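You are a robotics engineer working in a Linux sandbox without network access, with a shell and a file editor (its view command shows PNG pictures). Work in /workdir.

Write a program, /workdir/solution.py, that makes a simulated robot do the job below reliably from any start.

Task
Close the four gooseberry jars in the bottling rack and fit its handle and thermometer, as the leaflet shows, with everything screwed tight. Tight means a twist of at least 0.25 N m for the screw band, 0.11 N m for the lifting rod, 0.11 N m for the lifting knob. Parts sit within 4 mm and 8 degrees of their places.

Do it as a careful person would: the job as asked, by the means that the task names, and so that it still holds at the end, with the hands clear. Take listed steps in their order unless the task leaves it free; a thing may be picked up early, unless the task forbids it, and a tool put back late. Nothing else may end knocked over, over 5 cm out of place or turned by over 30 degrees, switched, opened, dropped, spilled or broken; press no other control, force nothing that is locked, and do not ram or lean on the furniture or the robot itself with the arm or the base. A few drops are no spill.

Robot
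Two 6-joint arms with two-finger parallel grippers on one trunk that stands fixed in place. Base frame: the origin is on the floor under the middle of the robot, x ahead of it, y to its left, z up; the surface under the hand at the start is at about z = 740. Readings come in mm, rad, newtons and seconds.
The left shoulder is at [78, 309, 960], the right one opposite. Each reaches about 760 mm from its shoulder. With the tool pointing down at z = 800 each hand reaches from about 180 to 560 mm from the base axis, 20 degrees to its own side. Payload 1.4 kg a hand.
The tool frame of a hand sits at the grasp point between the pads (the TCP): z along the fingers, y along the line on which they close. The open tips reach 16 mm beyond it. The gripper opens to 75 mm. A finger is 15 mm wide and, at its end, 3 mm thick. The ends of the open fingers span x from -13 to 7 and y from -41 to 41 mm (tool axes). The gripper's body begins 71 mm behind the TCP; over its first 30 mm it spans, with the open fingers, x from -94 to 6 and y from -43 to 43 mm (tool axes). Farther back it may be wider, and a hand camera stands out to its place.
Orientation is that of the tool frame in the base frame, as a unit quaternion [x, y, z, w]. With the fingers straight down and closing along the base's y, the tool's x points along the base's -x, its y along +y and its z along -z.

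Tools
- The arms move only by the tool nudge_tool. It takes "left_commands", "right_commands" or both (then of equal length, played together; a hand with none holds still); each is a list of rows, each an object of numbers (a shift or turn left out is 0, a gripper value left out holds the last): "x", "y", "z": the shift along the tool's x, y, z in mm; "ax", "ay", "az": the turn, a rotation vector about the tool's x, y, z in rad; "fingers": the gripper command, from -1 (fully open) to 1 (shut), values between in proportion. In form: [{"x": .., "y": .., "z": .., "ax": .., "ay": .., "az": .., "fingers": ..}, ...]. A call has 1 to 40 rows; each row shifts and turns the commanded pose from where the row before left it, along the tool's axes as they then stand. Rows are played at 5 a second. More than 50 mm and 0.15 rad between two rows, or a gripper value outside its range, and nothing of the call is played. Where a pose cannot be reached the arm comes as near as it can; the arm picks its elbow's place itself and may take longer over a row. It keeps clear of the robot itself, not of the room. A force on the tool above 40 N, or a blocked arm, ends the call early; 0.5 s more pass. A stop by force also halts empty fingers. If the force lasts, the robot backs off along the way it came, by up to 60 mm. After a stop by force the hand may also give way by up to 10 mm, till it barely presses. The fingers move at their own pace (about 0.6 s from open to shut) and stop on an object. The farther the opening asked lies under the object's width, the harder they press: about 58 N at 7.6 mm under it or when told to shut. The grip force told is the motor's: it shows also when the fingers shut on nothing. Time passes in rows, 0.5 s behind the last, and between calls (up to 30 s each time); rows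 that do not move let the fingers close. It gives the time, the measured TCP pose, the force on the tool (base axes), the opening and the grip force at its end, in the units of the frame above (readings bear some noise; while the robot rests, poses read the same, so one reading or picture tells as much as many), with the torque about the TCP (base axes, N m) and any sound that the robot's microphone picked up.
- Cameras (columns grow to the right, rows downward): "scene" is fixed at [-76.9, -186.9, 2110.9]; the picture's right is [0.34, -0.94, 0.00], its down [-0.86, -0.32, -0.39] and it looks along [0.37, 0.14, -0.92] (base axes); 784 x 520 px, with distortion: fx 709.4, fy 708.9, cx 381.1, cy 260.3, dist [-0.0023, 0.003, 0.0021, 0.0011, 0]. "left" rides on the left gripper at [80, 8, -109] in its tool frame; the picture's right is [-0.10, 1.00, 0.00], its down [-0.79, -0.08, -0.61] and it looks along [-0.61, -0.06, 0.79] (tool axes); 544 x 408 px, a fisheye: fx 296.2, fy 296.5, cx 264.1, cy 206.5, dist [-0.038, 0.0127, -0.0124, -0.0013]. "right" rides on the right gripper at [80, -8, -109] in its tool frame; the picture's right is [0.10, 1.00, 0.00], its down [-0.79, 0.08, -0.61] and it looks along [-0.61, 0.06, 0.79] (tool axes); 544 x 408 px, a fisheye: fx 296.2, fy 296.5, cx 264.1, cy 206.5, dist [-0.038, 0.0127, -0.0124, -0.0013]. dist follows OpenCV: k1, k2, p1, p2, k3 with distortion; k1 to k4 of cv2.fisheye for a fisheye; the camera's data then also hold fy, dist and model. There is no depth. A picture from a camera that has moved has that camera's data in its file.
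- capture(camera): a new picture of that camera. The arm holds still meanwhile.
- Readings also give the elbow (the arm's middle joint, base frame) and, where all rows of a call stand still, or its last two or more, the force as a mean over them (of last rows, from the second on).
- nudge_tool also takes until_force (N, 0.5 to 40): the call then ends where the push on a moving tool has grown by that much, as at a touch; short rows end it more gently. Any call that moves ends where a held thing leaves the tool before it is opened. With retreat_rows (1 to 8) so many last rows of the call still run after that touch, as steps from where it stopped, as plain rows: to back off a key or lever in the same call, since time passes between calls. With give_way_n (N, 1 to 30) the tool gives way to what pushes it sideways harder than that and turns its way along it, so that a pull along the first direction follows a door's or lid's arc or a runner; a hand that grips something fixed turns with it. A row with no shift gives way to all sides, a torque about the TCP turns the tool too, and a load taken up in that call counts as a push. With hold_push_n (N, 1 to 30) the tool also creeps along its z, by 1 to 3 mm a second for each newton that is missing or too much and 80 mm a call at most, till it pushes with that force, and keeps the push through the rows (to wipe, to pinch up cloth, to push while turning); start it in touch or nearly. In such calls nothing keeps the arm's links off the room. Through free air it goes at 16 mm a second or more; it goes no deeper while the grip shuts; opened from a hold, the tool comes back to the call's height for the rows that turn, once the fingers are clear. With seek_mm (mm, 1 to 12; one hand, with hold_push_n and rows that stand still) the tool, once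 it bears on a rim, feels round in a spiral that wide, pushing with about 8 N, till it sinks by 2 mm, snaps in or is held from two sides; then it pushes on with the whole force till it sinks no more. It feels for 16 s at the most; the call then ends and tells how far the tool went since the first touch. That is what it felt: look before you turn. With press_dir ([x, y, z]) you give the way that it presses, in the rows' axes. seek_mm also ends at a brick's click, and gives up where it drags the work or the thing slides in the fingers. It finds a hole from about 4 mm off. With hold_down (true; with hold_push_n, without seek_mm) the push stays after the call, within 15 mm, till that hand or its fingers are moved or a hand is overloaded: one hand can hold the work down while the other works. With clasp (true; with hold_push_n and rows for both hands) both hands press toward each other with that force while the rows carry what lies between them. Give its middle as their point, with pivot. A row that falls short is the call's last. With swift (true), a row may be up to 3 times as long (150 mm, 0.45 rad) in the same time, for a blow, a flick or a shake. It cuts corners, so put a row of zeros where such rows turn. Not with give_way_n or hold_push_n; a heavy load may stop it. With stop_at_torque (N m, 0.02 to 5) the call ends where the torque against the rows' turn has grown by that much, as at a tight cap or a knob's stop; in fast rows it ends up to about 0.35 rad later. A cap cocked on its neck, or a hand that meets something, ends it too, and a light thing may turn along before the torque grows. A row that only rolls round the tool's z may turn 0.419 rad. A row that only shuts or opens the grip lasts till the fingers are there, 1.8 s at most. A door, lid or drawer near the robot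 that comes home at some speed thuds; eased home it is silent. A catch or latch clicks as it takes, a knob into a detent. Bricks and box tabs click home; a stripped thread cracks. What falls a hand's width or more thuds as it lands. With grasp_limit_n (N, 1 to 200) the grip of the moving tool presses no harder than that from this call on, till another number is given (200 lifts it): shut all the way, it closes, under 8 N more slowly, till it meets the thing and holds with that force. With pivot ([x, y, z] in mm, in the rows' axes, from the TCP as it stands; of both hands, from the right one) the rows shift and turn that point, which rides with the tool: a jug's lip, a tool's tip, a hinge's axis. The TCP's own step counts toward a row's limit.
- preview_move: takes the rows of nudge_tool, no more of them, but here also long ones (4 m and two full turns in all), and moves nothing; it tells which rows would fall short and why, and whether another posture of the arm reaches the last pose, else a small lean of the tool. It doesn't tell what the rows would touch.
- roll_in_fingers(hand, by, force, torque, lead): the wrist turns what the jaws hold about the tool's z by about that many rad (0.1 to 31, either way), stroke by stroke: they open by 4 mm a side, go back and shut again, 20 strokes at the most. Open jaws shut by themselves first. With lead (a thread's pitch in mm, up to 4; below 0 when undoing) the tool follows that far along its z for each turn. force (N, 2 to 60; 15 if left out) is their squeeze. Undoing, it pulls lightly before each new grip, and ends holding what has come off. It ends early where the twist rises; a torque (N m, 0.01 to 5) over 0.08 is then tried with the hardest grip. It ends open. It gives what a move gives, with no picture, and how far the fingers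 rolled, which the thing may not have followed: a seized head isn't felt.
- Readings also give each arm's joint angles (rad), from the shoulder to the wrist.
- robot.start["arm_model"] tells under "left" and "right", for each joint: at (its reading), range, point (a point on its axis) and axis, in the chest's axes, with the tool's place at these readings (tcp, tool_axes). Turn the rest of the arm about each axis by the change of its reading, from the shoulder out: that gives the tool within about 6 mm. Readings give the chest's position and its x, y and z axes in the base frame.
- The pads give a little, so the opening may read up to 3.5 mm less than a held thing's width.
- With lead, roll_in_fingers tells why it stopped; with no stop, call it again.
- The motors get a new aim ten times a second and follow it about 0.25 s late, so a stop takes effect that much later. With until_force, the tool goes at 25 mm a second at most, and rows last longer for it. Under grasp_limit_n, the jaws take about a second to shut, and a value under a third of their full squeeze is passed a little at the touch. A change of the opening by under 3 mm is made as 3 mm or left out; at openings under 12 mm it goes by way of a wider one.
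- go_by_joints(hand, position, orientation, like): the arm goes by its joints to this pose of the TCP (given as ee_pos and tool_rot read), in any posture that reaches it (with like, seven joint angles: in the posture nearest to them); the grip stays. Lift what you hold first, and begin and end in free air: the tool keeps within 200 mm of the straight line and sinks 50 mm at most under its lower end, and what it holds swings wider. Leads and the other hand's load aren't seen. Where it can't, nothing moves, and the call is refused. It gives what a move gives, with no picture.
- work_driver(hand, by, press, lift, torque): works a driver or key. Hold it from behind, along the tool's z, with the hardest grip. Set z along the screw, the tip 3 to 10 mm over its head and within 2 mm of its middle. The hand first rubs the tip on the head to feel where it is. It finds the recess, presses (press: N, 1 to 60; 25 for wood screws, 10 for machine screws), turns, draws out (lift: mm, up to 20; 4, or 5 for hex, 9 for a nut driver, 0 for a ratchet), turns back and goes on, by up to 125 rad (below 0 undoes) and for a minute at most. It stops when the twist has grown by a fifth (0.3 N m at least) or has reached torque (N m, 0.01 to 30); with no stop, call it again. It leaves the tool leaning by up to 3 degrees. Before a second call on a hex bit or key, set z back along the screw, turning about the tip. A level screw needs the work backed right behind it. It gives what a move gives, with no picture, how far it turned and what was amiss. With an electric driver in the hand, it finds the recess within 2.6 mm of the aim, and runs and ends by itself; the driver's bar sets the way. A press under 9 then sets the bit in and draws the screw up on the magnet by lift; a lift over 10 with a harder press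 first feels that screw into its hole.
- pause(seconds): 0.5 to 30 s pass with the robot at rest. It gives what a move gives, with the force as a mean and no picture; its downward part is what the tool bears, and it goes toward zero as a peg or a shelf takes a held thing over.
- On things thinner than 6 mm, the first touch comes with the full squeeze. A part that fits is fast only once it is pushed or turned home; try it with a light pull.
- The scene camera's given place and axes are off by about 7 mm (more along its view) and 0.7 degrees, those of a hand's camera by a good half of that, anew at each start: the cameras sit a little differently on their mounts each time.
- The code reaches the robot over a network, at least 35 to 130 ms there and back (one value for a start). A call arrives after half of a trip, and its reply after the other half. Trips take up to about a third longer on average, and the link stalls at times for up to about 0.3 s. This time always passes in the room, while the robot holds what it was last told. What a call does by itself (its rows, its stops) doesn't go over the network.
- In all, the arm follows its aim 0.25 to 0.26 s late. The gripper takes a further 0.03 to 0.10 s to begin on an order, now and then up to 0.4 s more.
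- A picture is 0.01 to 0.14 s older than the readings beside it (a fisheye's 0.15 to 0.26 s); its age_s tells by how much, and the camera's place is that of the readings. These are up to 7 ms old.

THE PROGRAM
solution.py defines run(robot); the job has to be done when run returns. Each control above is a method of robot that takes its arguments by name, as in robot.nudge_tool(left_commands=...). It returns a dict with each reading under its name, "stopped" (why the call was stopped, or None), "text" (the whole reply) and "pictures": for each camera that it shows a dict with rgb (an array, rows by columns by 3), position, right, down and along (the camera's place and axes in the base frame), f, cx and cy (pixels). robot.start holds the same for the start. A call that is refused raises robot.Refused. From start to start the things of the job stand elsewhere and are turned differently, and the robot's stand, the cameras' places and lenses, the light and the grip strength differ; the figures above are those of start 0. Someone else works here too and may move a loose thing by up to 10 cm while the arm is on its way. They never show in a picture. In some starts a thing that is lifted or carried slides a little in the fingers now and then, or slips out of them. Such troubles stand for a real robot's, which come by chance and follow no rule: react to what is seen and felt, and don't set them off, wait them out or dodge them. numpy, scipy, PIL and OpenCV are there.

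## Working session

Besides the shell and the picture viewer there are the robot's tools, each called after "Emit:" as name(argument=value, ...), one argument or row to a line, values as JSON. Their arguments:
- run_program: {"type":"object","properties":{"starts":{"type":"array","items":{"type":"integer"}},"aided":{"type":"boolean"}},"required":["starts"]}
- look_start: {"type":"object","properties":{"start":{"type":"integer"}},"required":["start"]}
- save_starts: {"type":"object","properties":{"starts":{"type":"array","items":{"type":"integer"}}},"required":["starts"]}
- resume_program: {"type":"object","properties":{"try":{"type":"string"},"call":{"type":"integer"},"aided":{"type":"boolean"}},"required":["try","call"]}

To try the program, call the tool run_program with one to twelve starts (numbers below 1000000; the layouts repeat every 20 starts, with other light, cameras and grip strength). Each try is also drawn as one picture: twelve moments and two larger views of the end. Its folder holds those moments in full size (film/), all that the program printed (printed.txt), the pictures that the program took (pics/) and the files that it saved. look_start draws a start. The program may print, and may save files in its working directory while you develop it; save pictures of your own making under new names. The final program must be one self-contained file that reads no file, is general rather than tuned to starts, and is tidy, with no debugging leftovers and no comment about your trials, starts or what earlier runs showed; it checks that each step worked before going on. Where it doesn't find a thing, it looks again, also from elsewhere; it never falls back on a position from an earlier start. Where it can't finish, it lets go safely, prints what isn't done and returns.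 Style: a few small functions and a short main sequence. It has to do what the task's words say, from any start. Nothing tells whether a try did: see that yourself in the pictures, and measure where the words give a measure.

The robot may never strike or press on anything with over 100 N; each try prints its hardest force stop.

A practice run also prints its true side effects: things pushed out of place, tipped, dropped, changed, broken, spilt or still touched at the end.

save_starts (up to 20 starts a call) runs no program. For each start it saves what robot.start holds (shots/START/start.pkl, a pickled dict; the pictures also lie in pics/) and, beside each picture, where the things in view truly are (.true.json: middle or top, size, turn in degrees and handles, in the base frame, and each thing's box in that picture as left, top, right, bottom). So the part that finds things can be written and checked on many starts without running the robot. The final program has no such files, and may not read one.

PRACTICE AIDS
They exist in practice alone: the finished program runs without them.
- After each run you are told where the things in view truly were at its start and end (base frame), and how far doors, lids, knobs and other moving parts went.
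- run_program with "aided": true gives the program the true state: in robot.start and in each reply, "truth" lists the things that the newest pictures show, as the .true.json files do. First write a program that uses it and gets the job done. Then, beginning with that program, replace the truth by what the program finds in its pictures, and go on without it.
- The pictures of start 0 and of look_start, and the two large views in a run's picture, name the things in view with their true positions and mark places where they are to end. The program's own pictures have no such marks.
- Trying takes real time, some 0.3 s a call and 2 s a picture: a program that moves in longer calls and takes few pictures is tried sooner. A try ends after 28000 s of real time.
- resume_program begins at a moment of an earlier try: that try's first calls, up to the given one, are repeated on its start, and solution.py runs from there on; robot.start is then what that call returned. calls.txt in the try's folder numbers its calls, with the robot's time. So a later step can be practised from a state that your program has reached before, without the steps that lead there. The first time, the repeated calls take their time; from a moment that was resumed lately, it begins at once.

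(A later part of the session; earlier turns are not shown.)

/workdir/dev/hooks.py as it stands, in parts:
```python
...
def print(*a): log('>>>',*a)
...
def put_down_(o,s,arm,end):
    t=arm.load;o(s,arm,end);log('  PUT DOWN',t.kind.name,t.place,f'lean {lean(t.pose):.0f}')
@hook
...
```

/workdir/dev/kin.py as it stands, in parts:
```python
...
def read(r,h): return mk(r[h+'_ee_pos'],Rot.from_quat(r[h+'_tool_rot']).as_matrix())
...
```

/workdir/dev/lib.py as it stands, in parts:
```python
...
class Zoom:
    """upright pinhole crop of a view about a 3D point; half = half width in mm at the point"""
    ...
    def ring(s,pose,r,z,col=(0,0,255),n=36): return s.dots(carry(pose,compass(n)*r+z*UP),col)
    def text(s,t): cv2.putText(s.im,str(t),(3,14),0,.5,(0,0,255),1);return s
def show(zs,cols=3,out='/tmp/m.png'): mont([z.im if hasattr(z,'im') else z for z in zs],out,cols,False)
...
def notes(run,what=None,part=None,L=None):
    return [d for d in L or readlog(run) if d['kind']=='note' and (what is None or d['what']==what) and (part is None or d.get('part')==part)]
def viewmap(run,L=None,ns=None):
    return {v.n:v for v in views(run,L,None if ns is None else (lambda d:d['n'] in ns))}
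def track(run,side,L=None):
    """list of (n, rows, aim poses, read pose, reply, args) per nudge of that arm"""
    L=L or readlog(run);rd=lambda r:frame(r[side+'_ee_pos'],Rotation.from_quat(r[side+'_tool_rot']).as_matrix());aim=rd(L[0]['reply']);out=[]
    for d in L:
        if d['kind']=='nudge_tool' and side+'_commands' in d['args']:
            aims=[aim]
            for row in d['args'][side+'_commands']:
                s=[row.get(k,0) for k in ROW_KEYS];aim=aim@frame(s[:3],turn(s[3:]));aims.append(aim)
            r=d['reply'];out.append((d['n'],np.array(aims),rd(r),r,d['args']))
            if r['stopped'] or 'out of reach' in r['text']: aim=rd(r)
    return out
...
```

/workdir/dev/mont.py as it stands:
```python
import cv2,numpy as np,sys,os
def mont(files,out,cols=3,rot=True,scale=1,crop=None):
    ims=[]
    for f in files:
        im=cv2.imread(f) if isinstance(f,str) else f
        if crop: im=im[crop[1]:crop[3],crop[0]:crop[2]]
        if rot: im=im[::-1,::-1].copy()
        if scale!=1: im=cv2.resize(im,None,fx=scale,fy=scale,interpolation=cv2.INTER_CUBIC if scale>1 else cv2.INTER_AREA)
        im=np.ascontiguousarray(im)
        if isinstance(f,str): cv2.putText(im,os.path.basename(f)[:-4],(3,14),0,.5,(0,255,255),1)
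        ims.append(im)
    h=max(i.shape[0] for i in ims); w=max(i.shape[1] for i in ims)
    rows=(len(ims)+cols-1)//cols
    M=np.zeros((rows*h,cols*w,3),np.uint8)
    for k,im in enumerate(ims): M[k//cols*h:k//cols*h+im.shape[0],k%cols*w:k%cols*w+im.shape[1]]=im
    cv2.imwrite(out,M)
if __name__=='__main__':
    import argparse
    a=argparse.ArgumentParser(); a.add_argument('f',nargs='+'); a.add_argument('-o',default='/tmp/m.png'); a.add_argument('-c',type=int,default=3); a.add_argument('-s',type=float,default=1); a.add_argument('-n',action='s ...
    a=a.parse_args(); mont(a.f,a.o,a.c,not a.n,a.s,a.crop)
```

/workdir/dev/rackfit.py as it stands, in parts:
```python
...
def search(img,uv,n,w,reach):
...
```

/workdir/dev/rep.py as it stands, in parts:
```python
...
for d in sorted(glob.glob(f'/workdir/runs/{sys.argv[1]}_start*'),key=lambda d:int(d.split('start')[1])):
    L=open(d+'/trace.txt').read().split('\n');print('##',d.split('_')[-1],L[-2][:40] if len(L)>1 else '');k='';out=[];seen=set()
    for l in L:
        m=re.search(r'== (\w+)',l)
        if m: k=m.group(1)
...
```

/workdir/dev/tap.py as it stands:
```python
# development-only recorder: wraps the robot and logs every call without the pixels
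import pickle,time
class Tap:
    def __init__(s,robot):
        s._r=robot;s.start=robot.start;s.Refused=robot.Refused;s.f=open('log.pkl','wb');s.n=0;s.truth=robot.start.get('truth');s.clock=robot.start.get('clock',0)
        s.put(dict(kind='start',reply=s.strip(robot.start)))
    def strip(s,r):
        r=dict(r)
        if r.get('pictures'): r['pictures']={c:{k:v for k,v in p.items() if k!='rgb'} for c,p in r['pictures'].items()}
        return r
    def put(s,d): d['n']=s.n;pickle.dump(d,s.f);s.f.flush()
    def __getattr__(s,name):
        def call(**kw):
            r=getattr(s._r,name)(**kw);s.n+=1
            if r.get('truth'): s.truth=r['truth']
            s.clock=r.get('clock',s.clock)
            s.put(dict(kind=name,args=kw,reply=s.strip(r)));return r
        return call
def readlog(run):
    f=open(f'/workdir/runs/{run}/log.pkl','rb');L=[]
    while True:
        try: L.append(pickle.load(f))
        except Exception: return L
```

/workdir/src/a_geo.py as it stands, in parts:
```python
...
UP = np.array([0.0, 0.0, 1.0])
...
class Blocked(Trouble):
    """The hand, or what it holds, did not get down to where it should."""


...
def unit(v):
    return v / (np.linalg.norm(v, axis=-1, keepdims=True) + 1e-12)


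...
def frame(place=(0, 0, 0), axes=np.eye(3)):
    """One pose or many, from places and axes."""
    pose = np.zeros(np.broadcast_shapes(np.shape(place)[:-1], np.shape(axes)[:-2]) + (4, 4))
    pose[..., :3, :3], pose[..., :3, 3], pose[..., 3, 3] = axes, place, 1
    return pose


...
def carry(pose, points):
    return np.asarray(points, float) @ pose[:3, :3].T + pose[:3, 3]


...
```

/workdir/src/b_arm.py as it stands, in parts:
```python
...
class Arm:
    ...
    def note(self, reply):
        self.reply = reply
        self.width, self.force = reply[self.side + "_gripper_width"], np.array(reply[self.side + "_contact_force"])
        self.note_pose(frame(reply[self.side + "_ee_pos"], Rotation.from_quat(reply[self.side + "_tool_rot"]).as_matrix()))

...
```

```bash
cd /workdir && cat > /tmp/a.py <<'EOF'
from lib import *
import re
out=[]
for d in sorted(glob.glob('/workdir/runs/06[456]_start*')):
    run=d.split('/')[-1];T=open(d+'/trace.txt').read().split('\n');k='';L=None
    for i,l in enumerate(T):
        m=re.search(r'== (\w+)',l)
        if m: k=m.group(1)
        m=re.search(r'leg (\w) hold ([12]) cost (\S+)',l)
        if k=='ring' and m:
            blk=[]
            for x in T[i+1:i+14]:
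                blk.append(x)
                if 'PUT DOWN' in x or '>>>' in x: break
            at=[x for x in blk if ' at ' in x and 'pitch' in x]
            if not at: continue
            n=int(at[0].split()[0]);L=L or {e['n']:e for e in readlog(run) if e['kind']=='nudge_tool'}
            s={'l':'left','r':'right'}[m.group(1)];rd=lambda r:frame(r[s+'_ee_pos'],Rotation.from_quat(r[s+'_tool_rot']).as_matrix())
            a,g,u=L[n]['reply'],L[n+1]['reply'],L[n+2]['reply'];A=rd(a);o=unit(-A[:3,2]*[1,1,0]);t=np.cross(UP,o);B=np.array([o,t,UP])
            t_='\n'.join(blk);res='ok' if 'PUT DOWN' in t_ and '!' not in t_ else 'MISS' if 'did not get' in t_ else 'SLIP'
            out.append((g[s+'_gripper_width'],f"{run[1:3]}/{run[9:]} {n} {m.group(1)}{m.group(2)} d{B@(rd(g)-A)[:3,3]} F{B@g[s+'_contact_force']} -> w{u[s+'_gripper_width']} d{B@(rd(u)-A)[:3,3]} {res}",res,u[s+'_gripper_width']))
np.set_printoptions(precision=1)
import collections
c=collections.defaultdict(list)
for w,s,res,w2 in out: c[int(w)].append(f'{w2:.1f}'+('' if res=='ok' else res[0]))
for k in sorted(c): print(k,' '.join(c[k]))
for w,s,res,_ in sorted(out):
    if res!='ok': print(w,re.sub(r'(\.\d)\d',r'\1',re.sub(r' +',' ',s)))
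for w,s,res,_ in sorted(out)[::9]:
    if res=='ok': print(w,re.sub(r'(\.\d)\d',r'\1',re.sub(r' +',' ',s)))
EOF
dev/py /tmp/a.py
```

```text
0 0.0M
4 4.0S
5 5.9 5.5 4.8 5.5 5.5 5.6 5.6 0.0M 5.0S 5.4 5.4 5.4 5.8 5.8 5.9 5.6 5.9 5.8 5.8 5.0S 5.5 5.5 5.8 5.8 5.9 5.9 5.7 5.8 6.0
6 6.0 6.0 6.3 6.1 6.1 5.7 6.0 6.0 6.0 6.2 6.0 6.1 5.5S 6.4 5.9 6.0 6.4 6.0 6.2 6.2 6.4 6.1 5.7 6.0
7 6.0
9 5.5 5.5 6.0 6.0 5.4
10 0.0M
11 5.5 5.9 5.8 5.4 5.8 5.7 5.5 4.2S 5.5
12 5.5 5.4 5.5 6.2 6.0 5.4 5.6 5.8 5.8 5.8 5.4 6.0
13 6.2S 4.8S 3.6S 5.8 5.7 5.4 5.6 5.8 5.8 5.6 5.8 5.8 6.0 4.2 5.3 0.0M
14 0.7M 4.6S 5.7 5.5 0.0M 0.0M 6.0 5.9 0.0M 5.8 6.1 5.8 5.8 0.3M 0.0M 5.4 0.0M 5.4 6.1 6.0 5.8 5.6 0.0M 4.6S 5.6
15 0.0M 5.9 0.0M 5.0S 0.0M 6.0 0.0M
16 5.8 0.0M
17 0.0M
0.0 65/82 298 r2 d[ 5.0 -3.7 4.9 ] F[1.1 1.1 0. ] -> w0.0 d[ 5.7 -3.3 15. ] MISS
4.0 66/104 358 l2 d[-6.6 2.7 4.9 ] F[ 0.4 -1.2 0.8 ] -> w4.0 d[-10.2 3.0 19.2 ] SLIP
5.4 64/71 411 l2 d[-0.3 0.3 2.3 ] F[ 0.5 -0.0 1.7 ] -> w5.0 d[ 0.0 -0.1 12.7 ] SLIP
5.6 65/90 382 l2 d[ 0.3 -0.6 4.4 ] F[ 1.7 -1.0 1.9 ] -> w5.0 d[ 0.0 0.4 14.9 ] SLIP
5.7 64/69 408 l1 d[1.3 2.9 4.4 ] F[-0.1 1.2 0.1 ] -> w0.0 d[ 4.0 3.8 15. ] MISS
6.0 65/87 463 l2 d[ 0.9 -0.4 4.1 ] F[ 1.4 -0.7 1.4] -> w5.5 d[ 2.2 -0.5 17.1 ] SLIP
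10.6 64/66 302 l1 d[0.8 0.1 2.2 ] F[1.8 0.5 2.9 ] -> w0.0 d[ 0.2 -2.0 13.8 ] MISS
11.7 66/108 322 l2 d[-1.2 0.3 1.1 ] F[ 0.7 -1.0 1.4 ] -> w4.2 d[-1.5 -0.2 14.4 ] SLIP
13.0 64/65 381 r2 d[-0.7 0.2 2. ] F[1.7 0.0 1.8 ] -> w6.2 d[ 1.5 -0.0 9.3 ] SLIP
13.6 66/107 211 l2 d[ 0.7 -0.4 1.5 ] F[ 2.1 -0.0 3.6 ] -> w0.0 d[-2.3 -0.9 17.2 ] MISS
13.9 64/67 614 l2 d[-0.2 0.2 1.8 ] F[ 0.5 -0.7 1.9 ] -> w4.8 d[-0.7 0.7 12. ] SLIP
13.9 64/70 340 l2 d[-1.1 -0.4 2. ] F[ 0.7 -0.0 1.4 ] -> w3.6 d[-3.4 -0.9 16.7 ] SLIP
14.0 65/86 191 l1 d[-0.5 -0.5 1.2 ] F[ 0.1 -1.1 2.5 ] -> w0.0 d[-0.0 -1.1 14.1 ] MISS
14.4 64/67 465 l2 d[-0.5 0.8 0.6 ] F[ 1.1 -0.7 1.3 ] -> w4.6 d[ 1.5 4.1 11.1 ] SLIP
14.7 65/97 406 l2 d[-0.6 -0.1 1.1 ] F[0.0 1.1 1.6 ] -> w0.3 d[-2.2 0.1 14.9 ] MISS
14.7 65/99 234 l1 d[-0.3 0.8 1. ] F[ 0.7 -0.3 1.4 ] -> w0.0 d[ 0.1 2.1 15.3 ] MISS
14.7 66/101 185 l2 d[-1.1 0.6 0.8 ] F[ 0.5 -1.1 1.5 ] -> w0.0 d[-1.5 2.6 14.1 ] MISS
14.8 66/106 267 l1 d[0.8 0.6 1.2 ] F[0.8 0.4 0.8 ] -> w0.0 d[ 0.9 1.5 13.9 ] MISS
14.8 66/107 354 l2 d[-0.8 -0.0 1.4 ] F[ 0.0 -0.0 2. ] -> w4.6 d[-0.1 0.0 15.1 ] SLIP
14.9 64/66 221 l1 d[-0.5 -0.1 1.3 ] F[1.5 0.4 3.1 ] -> w0.7 d[ 0.1 -1.4 13.6 ] MISS
14.9 64/78 230 l2 d[-1.3 -0.2 0.2 ] F[ 1.4 -0.3 2.8 ] -> w0.0 d[-2.9 1.3 12.9 ] MISS
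14.9 65/81 183 l2 d[-0.8 0.0 1.5 ] F[1.9 0.0 1.3 ] -> w0.0 d[-2.2 2.3 14.4 ] MISS
15.0 64/75 487 l1 d[-0.0 -0.1 0.5 ] F[0.9 0.5 1.9 ] -> w0.0 d[ 0.7 -1.1 13.1 ] MISS
15.0 65/99 382 l2 d[-1.3 0.4 1.4 ] F[ 0.5 -0.1 0.8 ] -> w5.0 d[ 0.3 0.2 11.5 ] SLIP
15.0 66/109 194 l2 d[-0.3 0.5 1.7 ] F[ 0.5 -0.1 1.9 ] -> w0.0 d[ 1.0 -2.2 14.4 ] MISS
15.1 65/90 179 l2 d[-1.1 0.0 0.8 ] F[-0.2 1.1 0.6 ] -> w0.0 d[-4.3 2.0 16.3 ] MISS
15.4 66/101 268 l2 d[-1.4 -0.2 0.8 ] F[ 1.8 -1.1 1.9 ] -> w0.0 d[-4.3 0.6 14.7 ] MISS
16.9 66/106 188 l1 d[-1.1 0.0 1. ] F[ 0.7 -0.8 2.7 ] -> w0.0 d[-1.6 -1.6 15.3 ] MISS
17.1 64/69 325 l2 d[-1.4 -0.2 1.4 ] F[1.6 1.0 1.6 ] -> w0.0 d[-3.6 -4.1 16. ] MISS
5.5 65/94 288 r2 d[ 1.8 -0.1 4. ] F[ 1.4 -0.0 2.5 ] -> w5.5 d[ 2.1 1.7 12.6 ] ok
5.8 64/76 187 r2 d[1.0 0.1 2.6 ] F[0.9 2.1 1. ] -> w5.8 d[-1.1 0.7 13.1 ] ok
5.9 64/78 329 l2 d[ 2.0 -0.9 2.6 ] F[0.5 0.2 0.3 ] -> w5.9 d[ 1.1 1.1 13.5 ] ok
6.0 65/83 501 r2 d[-0.4 -0.2 3.2] F[ 0.9 -0.3 1.9] -> w6.0 d[-0.7 0.1 12. ] ok
6.2 65/83 373 r2 d[ 0.5 -0.4 2.4 ] F[ 0.2 -1.2 0.5 ] -> w6.2 d[ 1.6 -1.0 12.5 ] ok
6.9 64/69 260 l2 d[ 1.7 -0.5 3.4 ] F[ 1.6 -0.7 3.6 ] -> w5.7 d[ 1.7 3.2 11.8 ] ok
11.5 65/92 181 l2 d[-0.2 -0.4 1.8 ] F[ 1.8 -0.3 3. ] -> w5.8 d[-1.0 1.3 14. ] ok
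12.0 65/87 382 l1 d[-0.5 1.1 1. ] F[2.3 1.1 2.2 ] -> w6.0 d[-1.2 -0.0 13.6 ] ok
12.7 66/109 439 l1 d[0.1 1.7 2.6 ] F[1.4 0.2 1.3 ] -> w6.0 d[ 0.6 1.4 12.2 ] ok
13.6 64/75 397 l1 d[-0.3 -0.1 1.3 ] F[ 1.1 -0.2 1.6 ] -> w5.4 d[ 0.6 -2.8 13.2 ] ok
14.4 65/86 269 l1 d[-0.2 -0.2 1.6] F[1.9 0.7 2.3 ] -> w5.8 d[-0.5 -2.0 12.5 ] ok
15.0 66/103 378 r2 d[-0.7 -0.6 0.5] F[ 0.2 -0.4 1.5] -> w6.0 d[-0.4 -1. 10.9] ok
```

```bash
cd /workdir
for d in runs/06[56]_start*; do echo -n "${d:5:3}/${d:14} "; sed -n '/== thermometer/,/== rod/p' $d/trace.txt | grep -E "press|load w| at |seated|>>>" | sed -E 's/^ *[0-9]+ +[0-9]+ +//; s/press (-?[0-9]+) from \[[^]]*\] to (\[[^]]*\]).*/\1\2/; s/load w (\S+) pad \[[^]]*\] \[[^]]*\]\[ *\S+ +(\S+) .*/L\2/; s/at (.) pitch ([0-9]+).*/\1\2/; s/seated (\S+).*/S\1/' | tr -s ' ' | tr '\n' ' ' | cut -c1-210; echo; done; grep -h -B3 "held thing\|has slipped" runs/06[456]_start*/trace.txt | grep -c "held t"; for d in runs/06[456]_start*; do awk -v d=${d:5} '/== /{k=$4} /leg /{h=$6} /the held t/{printf "%s:%s/h%s ", d,k,h}' $d/trace.txt; done | sed 's/_start/./g'
```

```text
065/81 l40 L3. L-0.1 34[ 1.9 -1.4 41.3] 34[ 2.9 -2.6 41. ] 34[ 3.3 -2.5 39.6] 34[ 3.1 -1.3 41.2] 34[ 3.8 -2.1 39.6] 34[ 1.2 -1.9 41.6] 34[ 2.8 -1.1 41.3] 34[ 2. -2.1 41.6] 34[ 4.4 -2.1 37.9] -3[ 6.2 -2.5 1.4] S0.09 >>

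065/82 l60 L0.2 L-0.2 34[ 1.3 -0.6 35. ] -3[ 1.2 -0.8 0.4] S0.39 

065/83 l50 L-3.9 L0.2 34[ 0.4 -1.1 39.8] 34[ 1.8 -2.4 38.1] 34[ 0.7 -1.3 38. ] 34[ 1.1 -1.6 41.2] 34[ 0.6 -0.6 37.4] -3[ 0.3 -0.7 6.8] -7[ 0.3 -0.1 5.4] S0.48 

065/86 l25 L4.9 L-0.2 34[ 0.5 -0.3 41.2] 34[-1.4 1. 33.5] -3[-1.3 1. -0.1] S0.39 

065/87 l35 L4.4 L-0.6 34[ 2.5 -1. 40.6] 34[ 1.3 -1.5 40.7] 34[ 2.4 -0.9 40.5] 34[-1.7 1.4 35.7] -3[-1.5 1. -0.9] S0.39 

065/90 l35 L8.1 L-0.3 34[ 0.1 0.2 36.2] -3[ 2.7 -1.3 2.2] -7[ 3.5 -1.5 -3.3] S0.00 >>> Trying again: the thermometer does not seem to sit right. >>> Trying again: the thermometer is not where it was. >>> Trying again:

065/92 l40 L2.4 L0.1 34[ 1.5 -1.5 40.2] 34[ 1.6 -1.7 39.9] 34[ 0.8 -1.2 39.9] 34[-0.8 1.5 33.7] -3[ 0. 0.7 -0.1] S0.46 

065/94 r60 L-4.1 L0.2 34[ 1.3 0.7 37. ] -3[ 1.7 0.9 -0.4] S0.27 

065/97 l20 L4.9 L-0.2 34[ 0.7 1.3 40.8] 34[ 0. -0.3 40.7] 34[ 1.7 -0.4 41. ] 34[-1.5 -0.1 35. ] -3[-0.8 -0.5 -0.5] S0.41 

065/99 l25 L3.9 L-0.3 34[-1.4 1. 33.6] -3[-0.6 1.3 -2.1] S0.38 

066/100 l45 L-0.2 L-0. 34[ 0.2 0.7 33.4] -3[ 0.3 0.4 -1.9] S0.47 

066/101 l40 L-0.2 L-0.5 34[ 0.5 -0.8 34.7] -3[-0.3 -0.2 -0.6] S0.57 

066/102 l60 L-0.1 L0.4 34[ 2. -1.1 42.3] 34[-0.5 0.9 37.6] -3[-0.5 -0.2 2. ] S0.05 >>> Trying again: the thermometer does not seem to sit right. 

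066/103 l50 L0.2 L0. 34[-0.4 0.8 33.9] -3[-0.3 0.8 0.1] S0.43 

066/104 l15 L-0. L-0. L0. L0.1 L-0.1 34[-2. 1.8 40.8] 34[-2.6 1.1 40.3] 34[ 1.1 -0.7 35.5] -3[ 0.9 -0.6 -1. ] S0.45 

066/105 l50 L0. L-0.2 34[ 0.9 -0.8 40.1] 34[-0.2 -0.2 33.7] -3[-0.6 0.4 -1. ] S0.43 

066/106 l25 L-0.2 L-0.1 34[-0. 0.5 33.1] -3[-0.6 0.4 -0.7] S0.49 

066/107 l35 L-0.3 L-0.3 34[ 0.9 -0. 36.4] -3[ 0.9 0.1 -1.5] S0.50 

066/108 l40 L0.2 L0.1 34[-0.5 1. 33.1] -3[-0.7 1.4 -0.3] S0.54 

066/109 l25 L-0.7 L-0.3 34[ 0.4 -0.7 34.6] -3[-1.2 -1.4 0.8] S0.48 

29
064.65:ring/h2 064.65:knob/h0 064.66:ring/h0 064.66:knob/h0 064.66:knob/h0 064.66:knob/h0 064.67:ring/h2 064.67:ring/h2 064.67:ring/h0 064.67:thermometer/h0 064.69:ring/h1 064.70:ring/h2 064.71:ring/h0 064.71:ring/h0 064.71:ring/h2 064.75:jar/h0 064.75:jar/h2 064.75:jar/h0 065.87:ring/h2 065.90:ring/h2 065.94:ring/h0 065.97:ring/h0 065.99:ring/h2 066.102:ring/h0 066.107:ring/h2 066.108:ring/h2 066.108:lid/h0 066.108:band/h0 066.109:ring/h0 
```

```bash
cd /workdir && cat > /tmp/a.py <<'EOF'
from lib import *
zs=[]
for run in ['066_start102','066_start104','066_start105','066_start100','066_start103','065_start81','065_start86','065_start99']:
    L=readlog(run);N=notes(run,'load','thermometer',L);A=notes(run,'aim','thermometer',L)[0];d=[x for x in N if x['views']==A['views']][0]
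    v=viewmap(run,L,d['views'])[d['views'][0]];T=v.tool@d['held']
    z=Zoom(v,carry(T,[0,0,15]),38,440,up=T[:3,2]);z.ring(T,6.85,0,(0,0,255),16).ring(T,6.85,47.5,(0,255,0),16).ring(A['pose'],7,50,(255,255,0),12).text(run);zs.append(z)
show(zs,4)
EOF
dev/py /tmp/a.py
```

```text
(no output)
```

View /tmp/m.png

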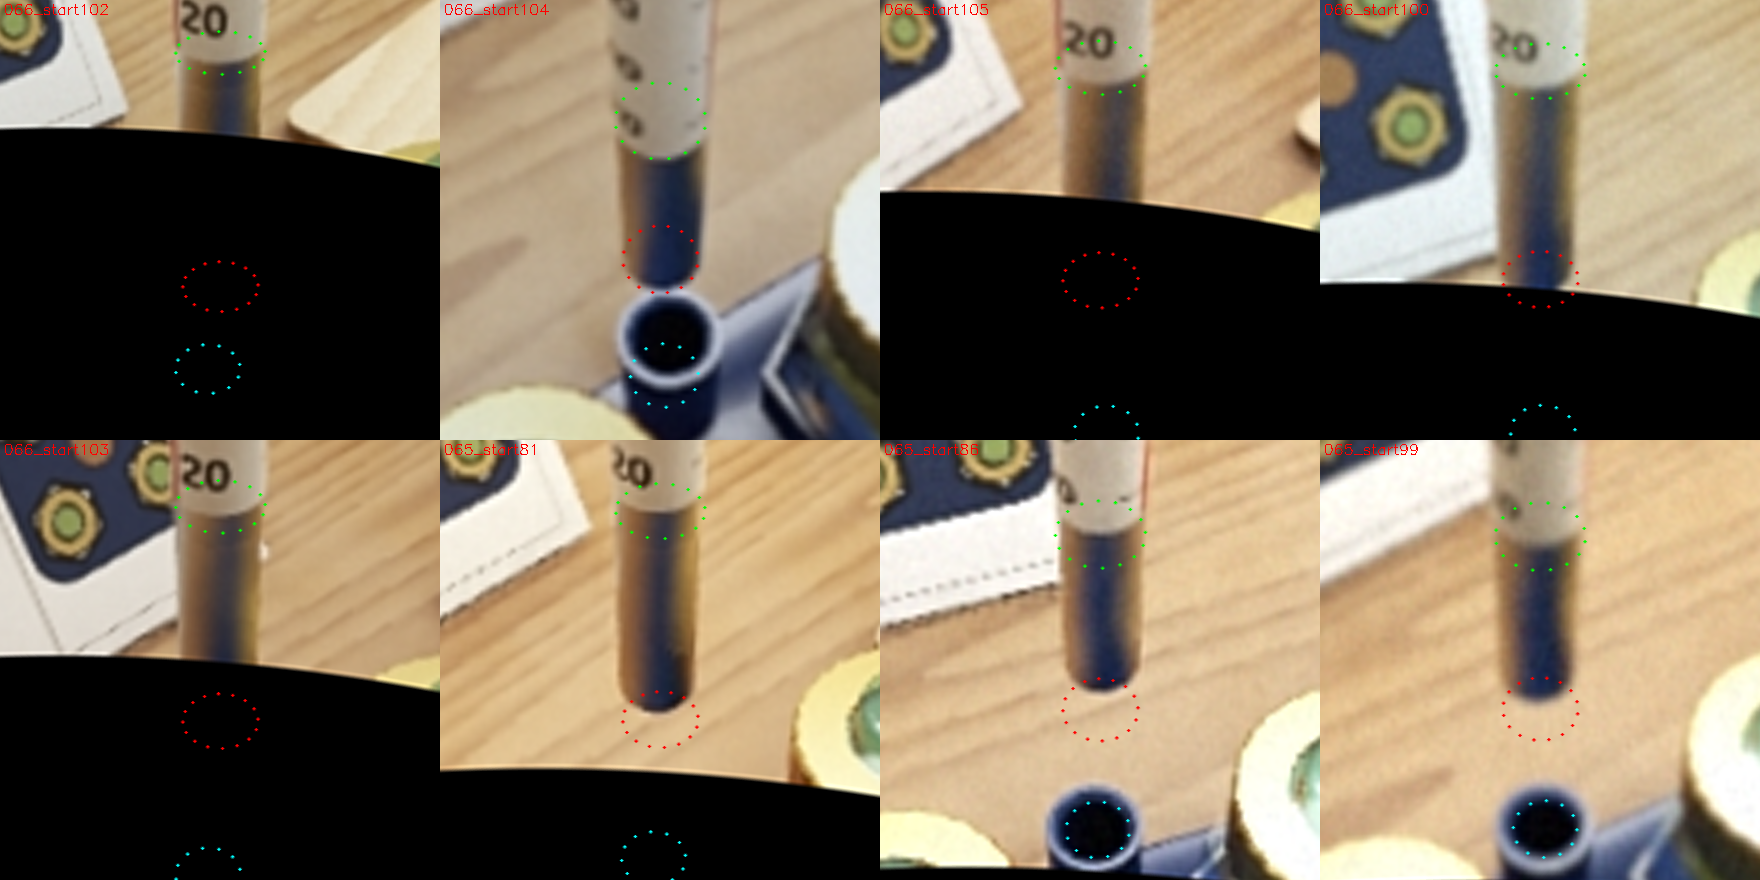

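```bash
cd /workdir; for d in runs/06[56]_start*; do echo -n "${d:5:3}/${d:14} "; sed -n '/== thermometer/,/== rod/p' $d/trace.txt | grep -E " aim | rack | at |RACK" | sed -E 's/^ *[0-9]+ +[0-9]+ +//; s/at (.) pitch ([0-9]+).*/\1\2/; s/aim \[[^]]*\]/aim/; s/rack \[[^]]*\]\[[^]]*\]//' | tr -s ' ' | tr '\n' ' ' | cut -c1-190; echo; done; diff -rq src /tmp/src_068
```

```text
065/81 l40  share 0.00 count 0 aim [0. 0. 0.] share 0.00 RACK found [0. 0. 0.][0. 0. 0.] [np.float64(0.34), np.float64(0.94), np.float64(0.29), np.float64(0.36)] 

065/82 l60  share 0.00 count 0 aim [0. 0. 0.] share 0.00 

065/83 l50  share 0.00 count 0 aim [0. 0. 0.] share 0.00 

065/86 l25  share 0.00 count 0 aim [-1.9 0.2 -0.4] share 1.00 

065/87 l35  share 0.00 count 0 aim [0. 0. 0.] share 0.00 

065/90 l35  share 0.00 count 0 aim [ 0. -0. 0.] share 0.00 RACK found [0. 0. 0.][0. 0. 0.] [np.float64(0.31), np.float64(0.94), np.float64(0.31), np.float64(0.33)] 

065/92 l40  share 0.00 count 0 aim [0. 0. 0.] share 0.00 

065/94 r60  share 0.00 count 0 aim [0. 0. 0.] share 0.00 

065/97 l20  share 0.96 count 27 aim [-1.2 0.9 -0.3] share 0.96 

065/99 l25  share 0.40 count 2 aim [-1.7 0.7 -0.5] share 1.00 

066/100 l45  share 0.00 count 0 aim [0. 0. 0.] share 0.00 

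066/101 l40  share 0.00 count 0 aim [0. 0. 0.] share 0.00 

066/102 l60  share 0.00 count 0 aim [-0. 0. 0.] share 0.00 RACK found [0. 0. 0.][0. 0. 0.] [np.float64(0.35), np.float64(0.94), np.float64(0.31), np.float64(0.23)] 

066/103 l50  share 0.00 count 0 aim [-0. 0. 0.] share 0.00 

066/104 l15  share 0.18 count 5 RACK found [0. 0. 0.][0. 0. 0.] [np.float64(0.49), np.float64(0.97), np.float64(0.35), np.float64(0.97)] aim [ 0. -0. 0.] share 0.24 

066/105 l50  share 0.00 count 0 aim [0. 0. 0.] share 0.00 

066/106 l25  share 0.86 count 6 aim [-0.7 1.1 -0.1] share 1.00 

066/107 l35  share 0.00 count 0 aim [-2.6 -0.2 -0.5] share 1.00 

066/108 l40  share 0.00 count 0 aim [0. 0. 0.] share 0.00 

066/109 l25  share 1.00 count 16 aim [-0.7 1.1 -0.2] share 1.00 
```

```bash
cd /workdir; ls; wc -l src/*
```

```text
build.py
dev
pics
runs
shots
solution.py
src
start0
   110 src/a_geo.py
   264 src/b_arm.py
    70 src/c_hand.py
   171 src/c_view.py
   197 src/d_rack.py
    96 src/e_parts.py
   370 src/f_find.py
   173 src/g_plan.py
   236 src/h_look.py
   325 src/i_work.py
   104 src/j_job.py
  2116 total
```

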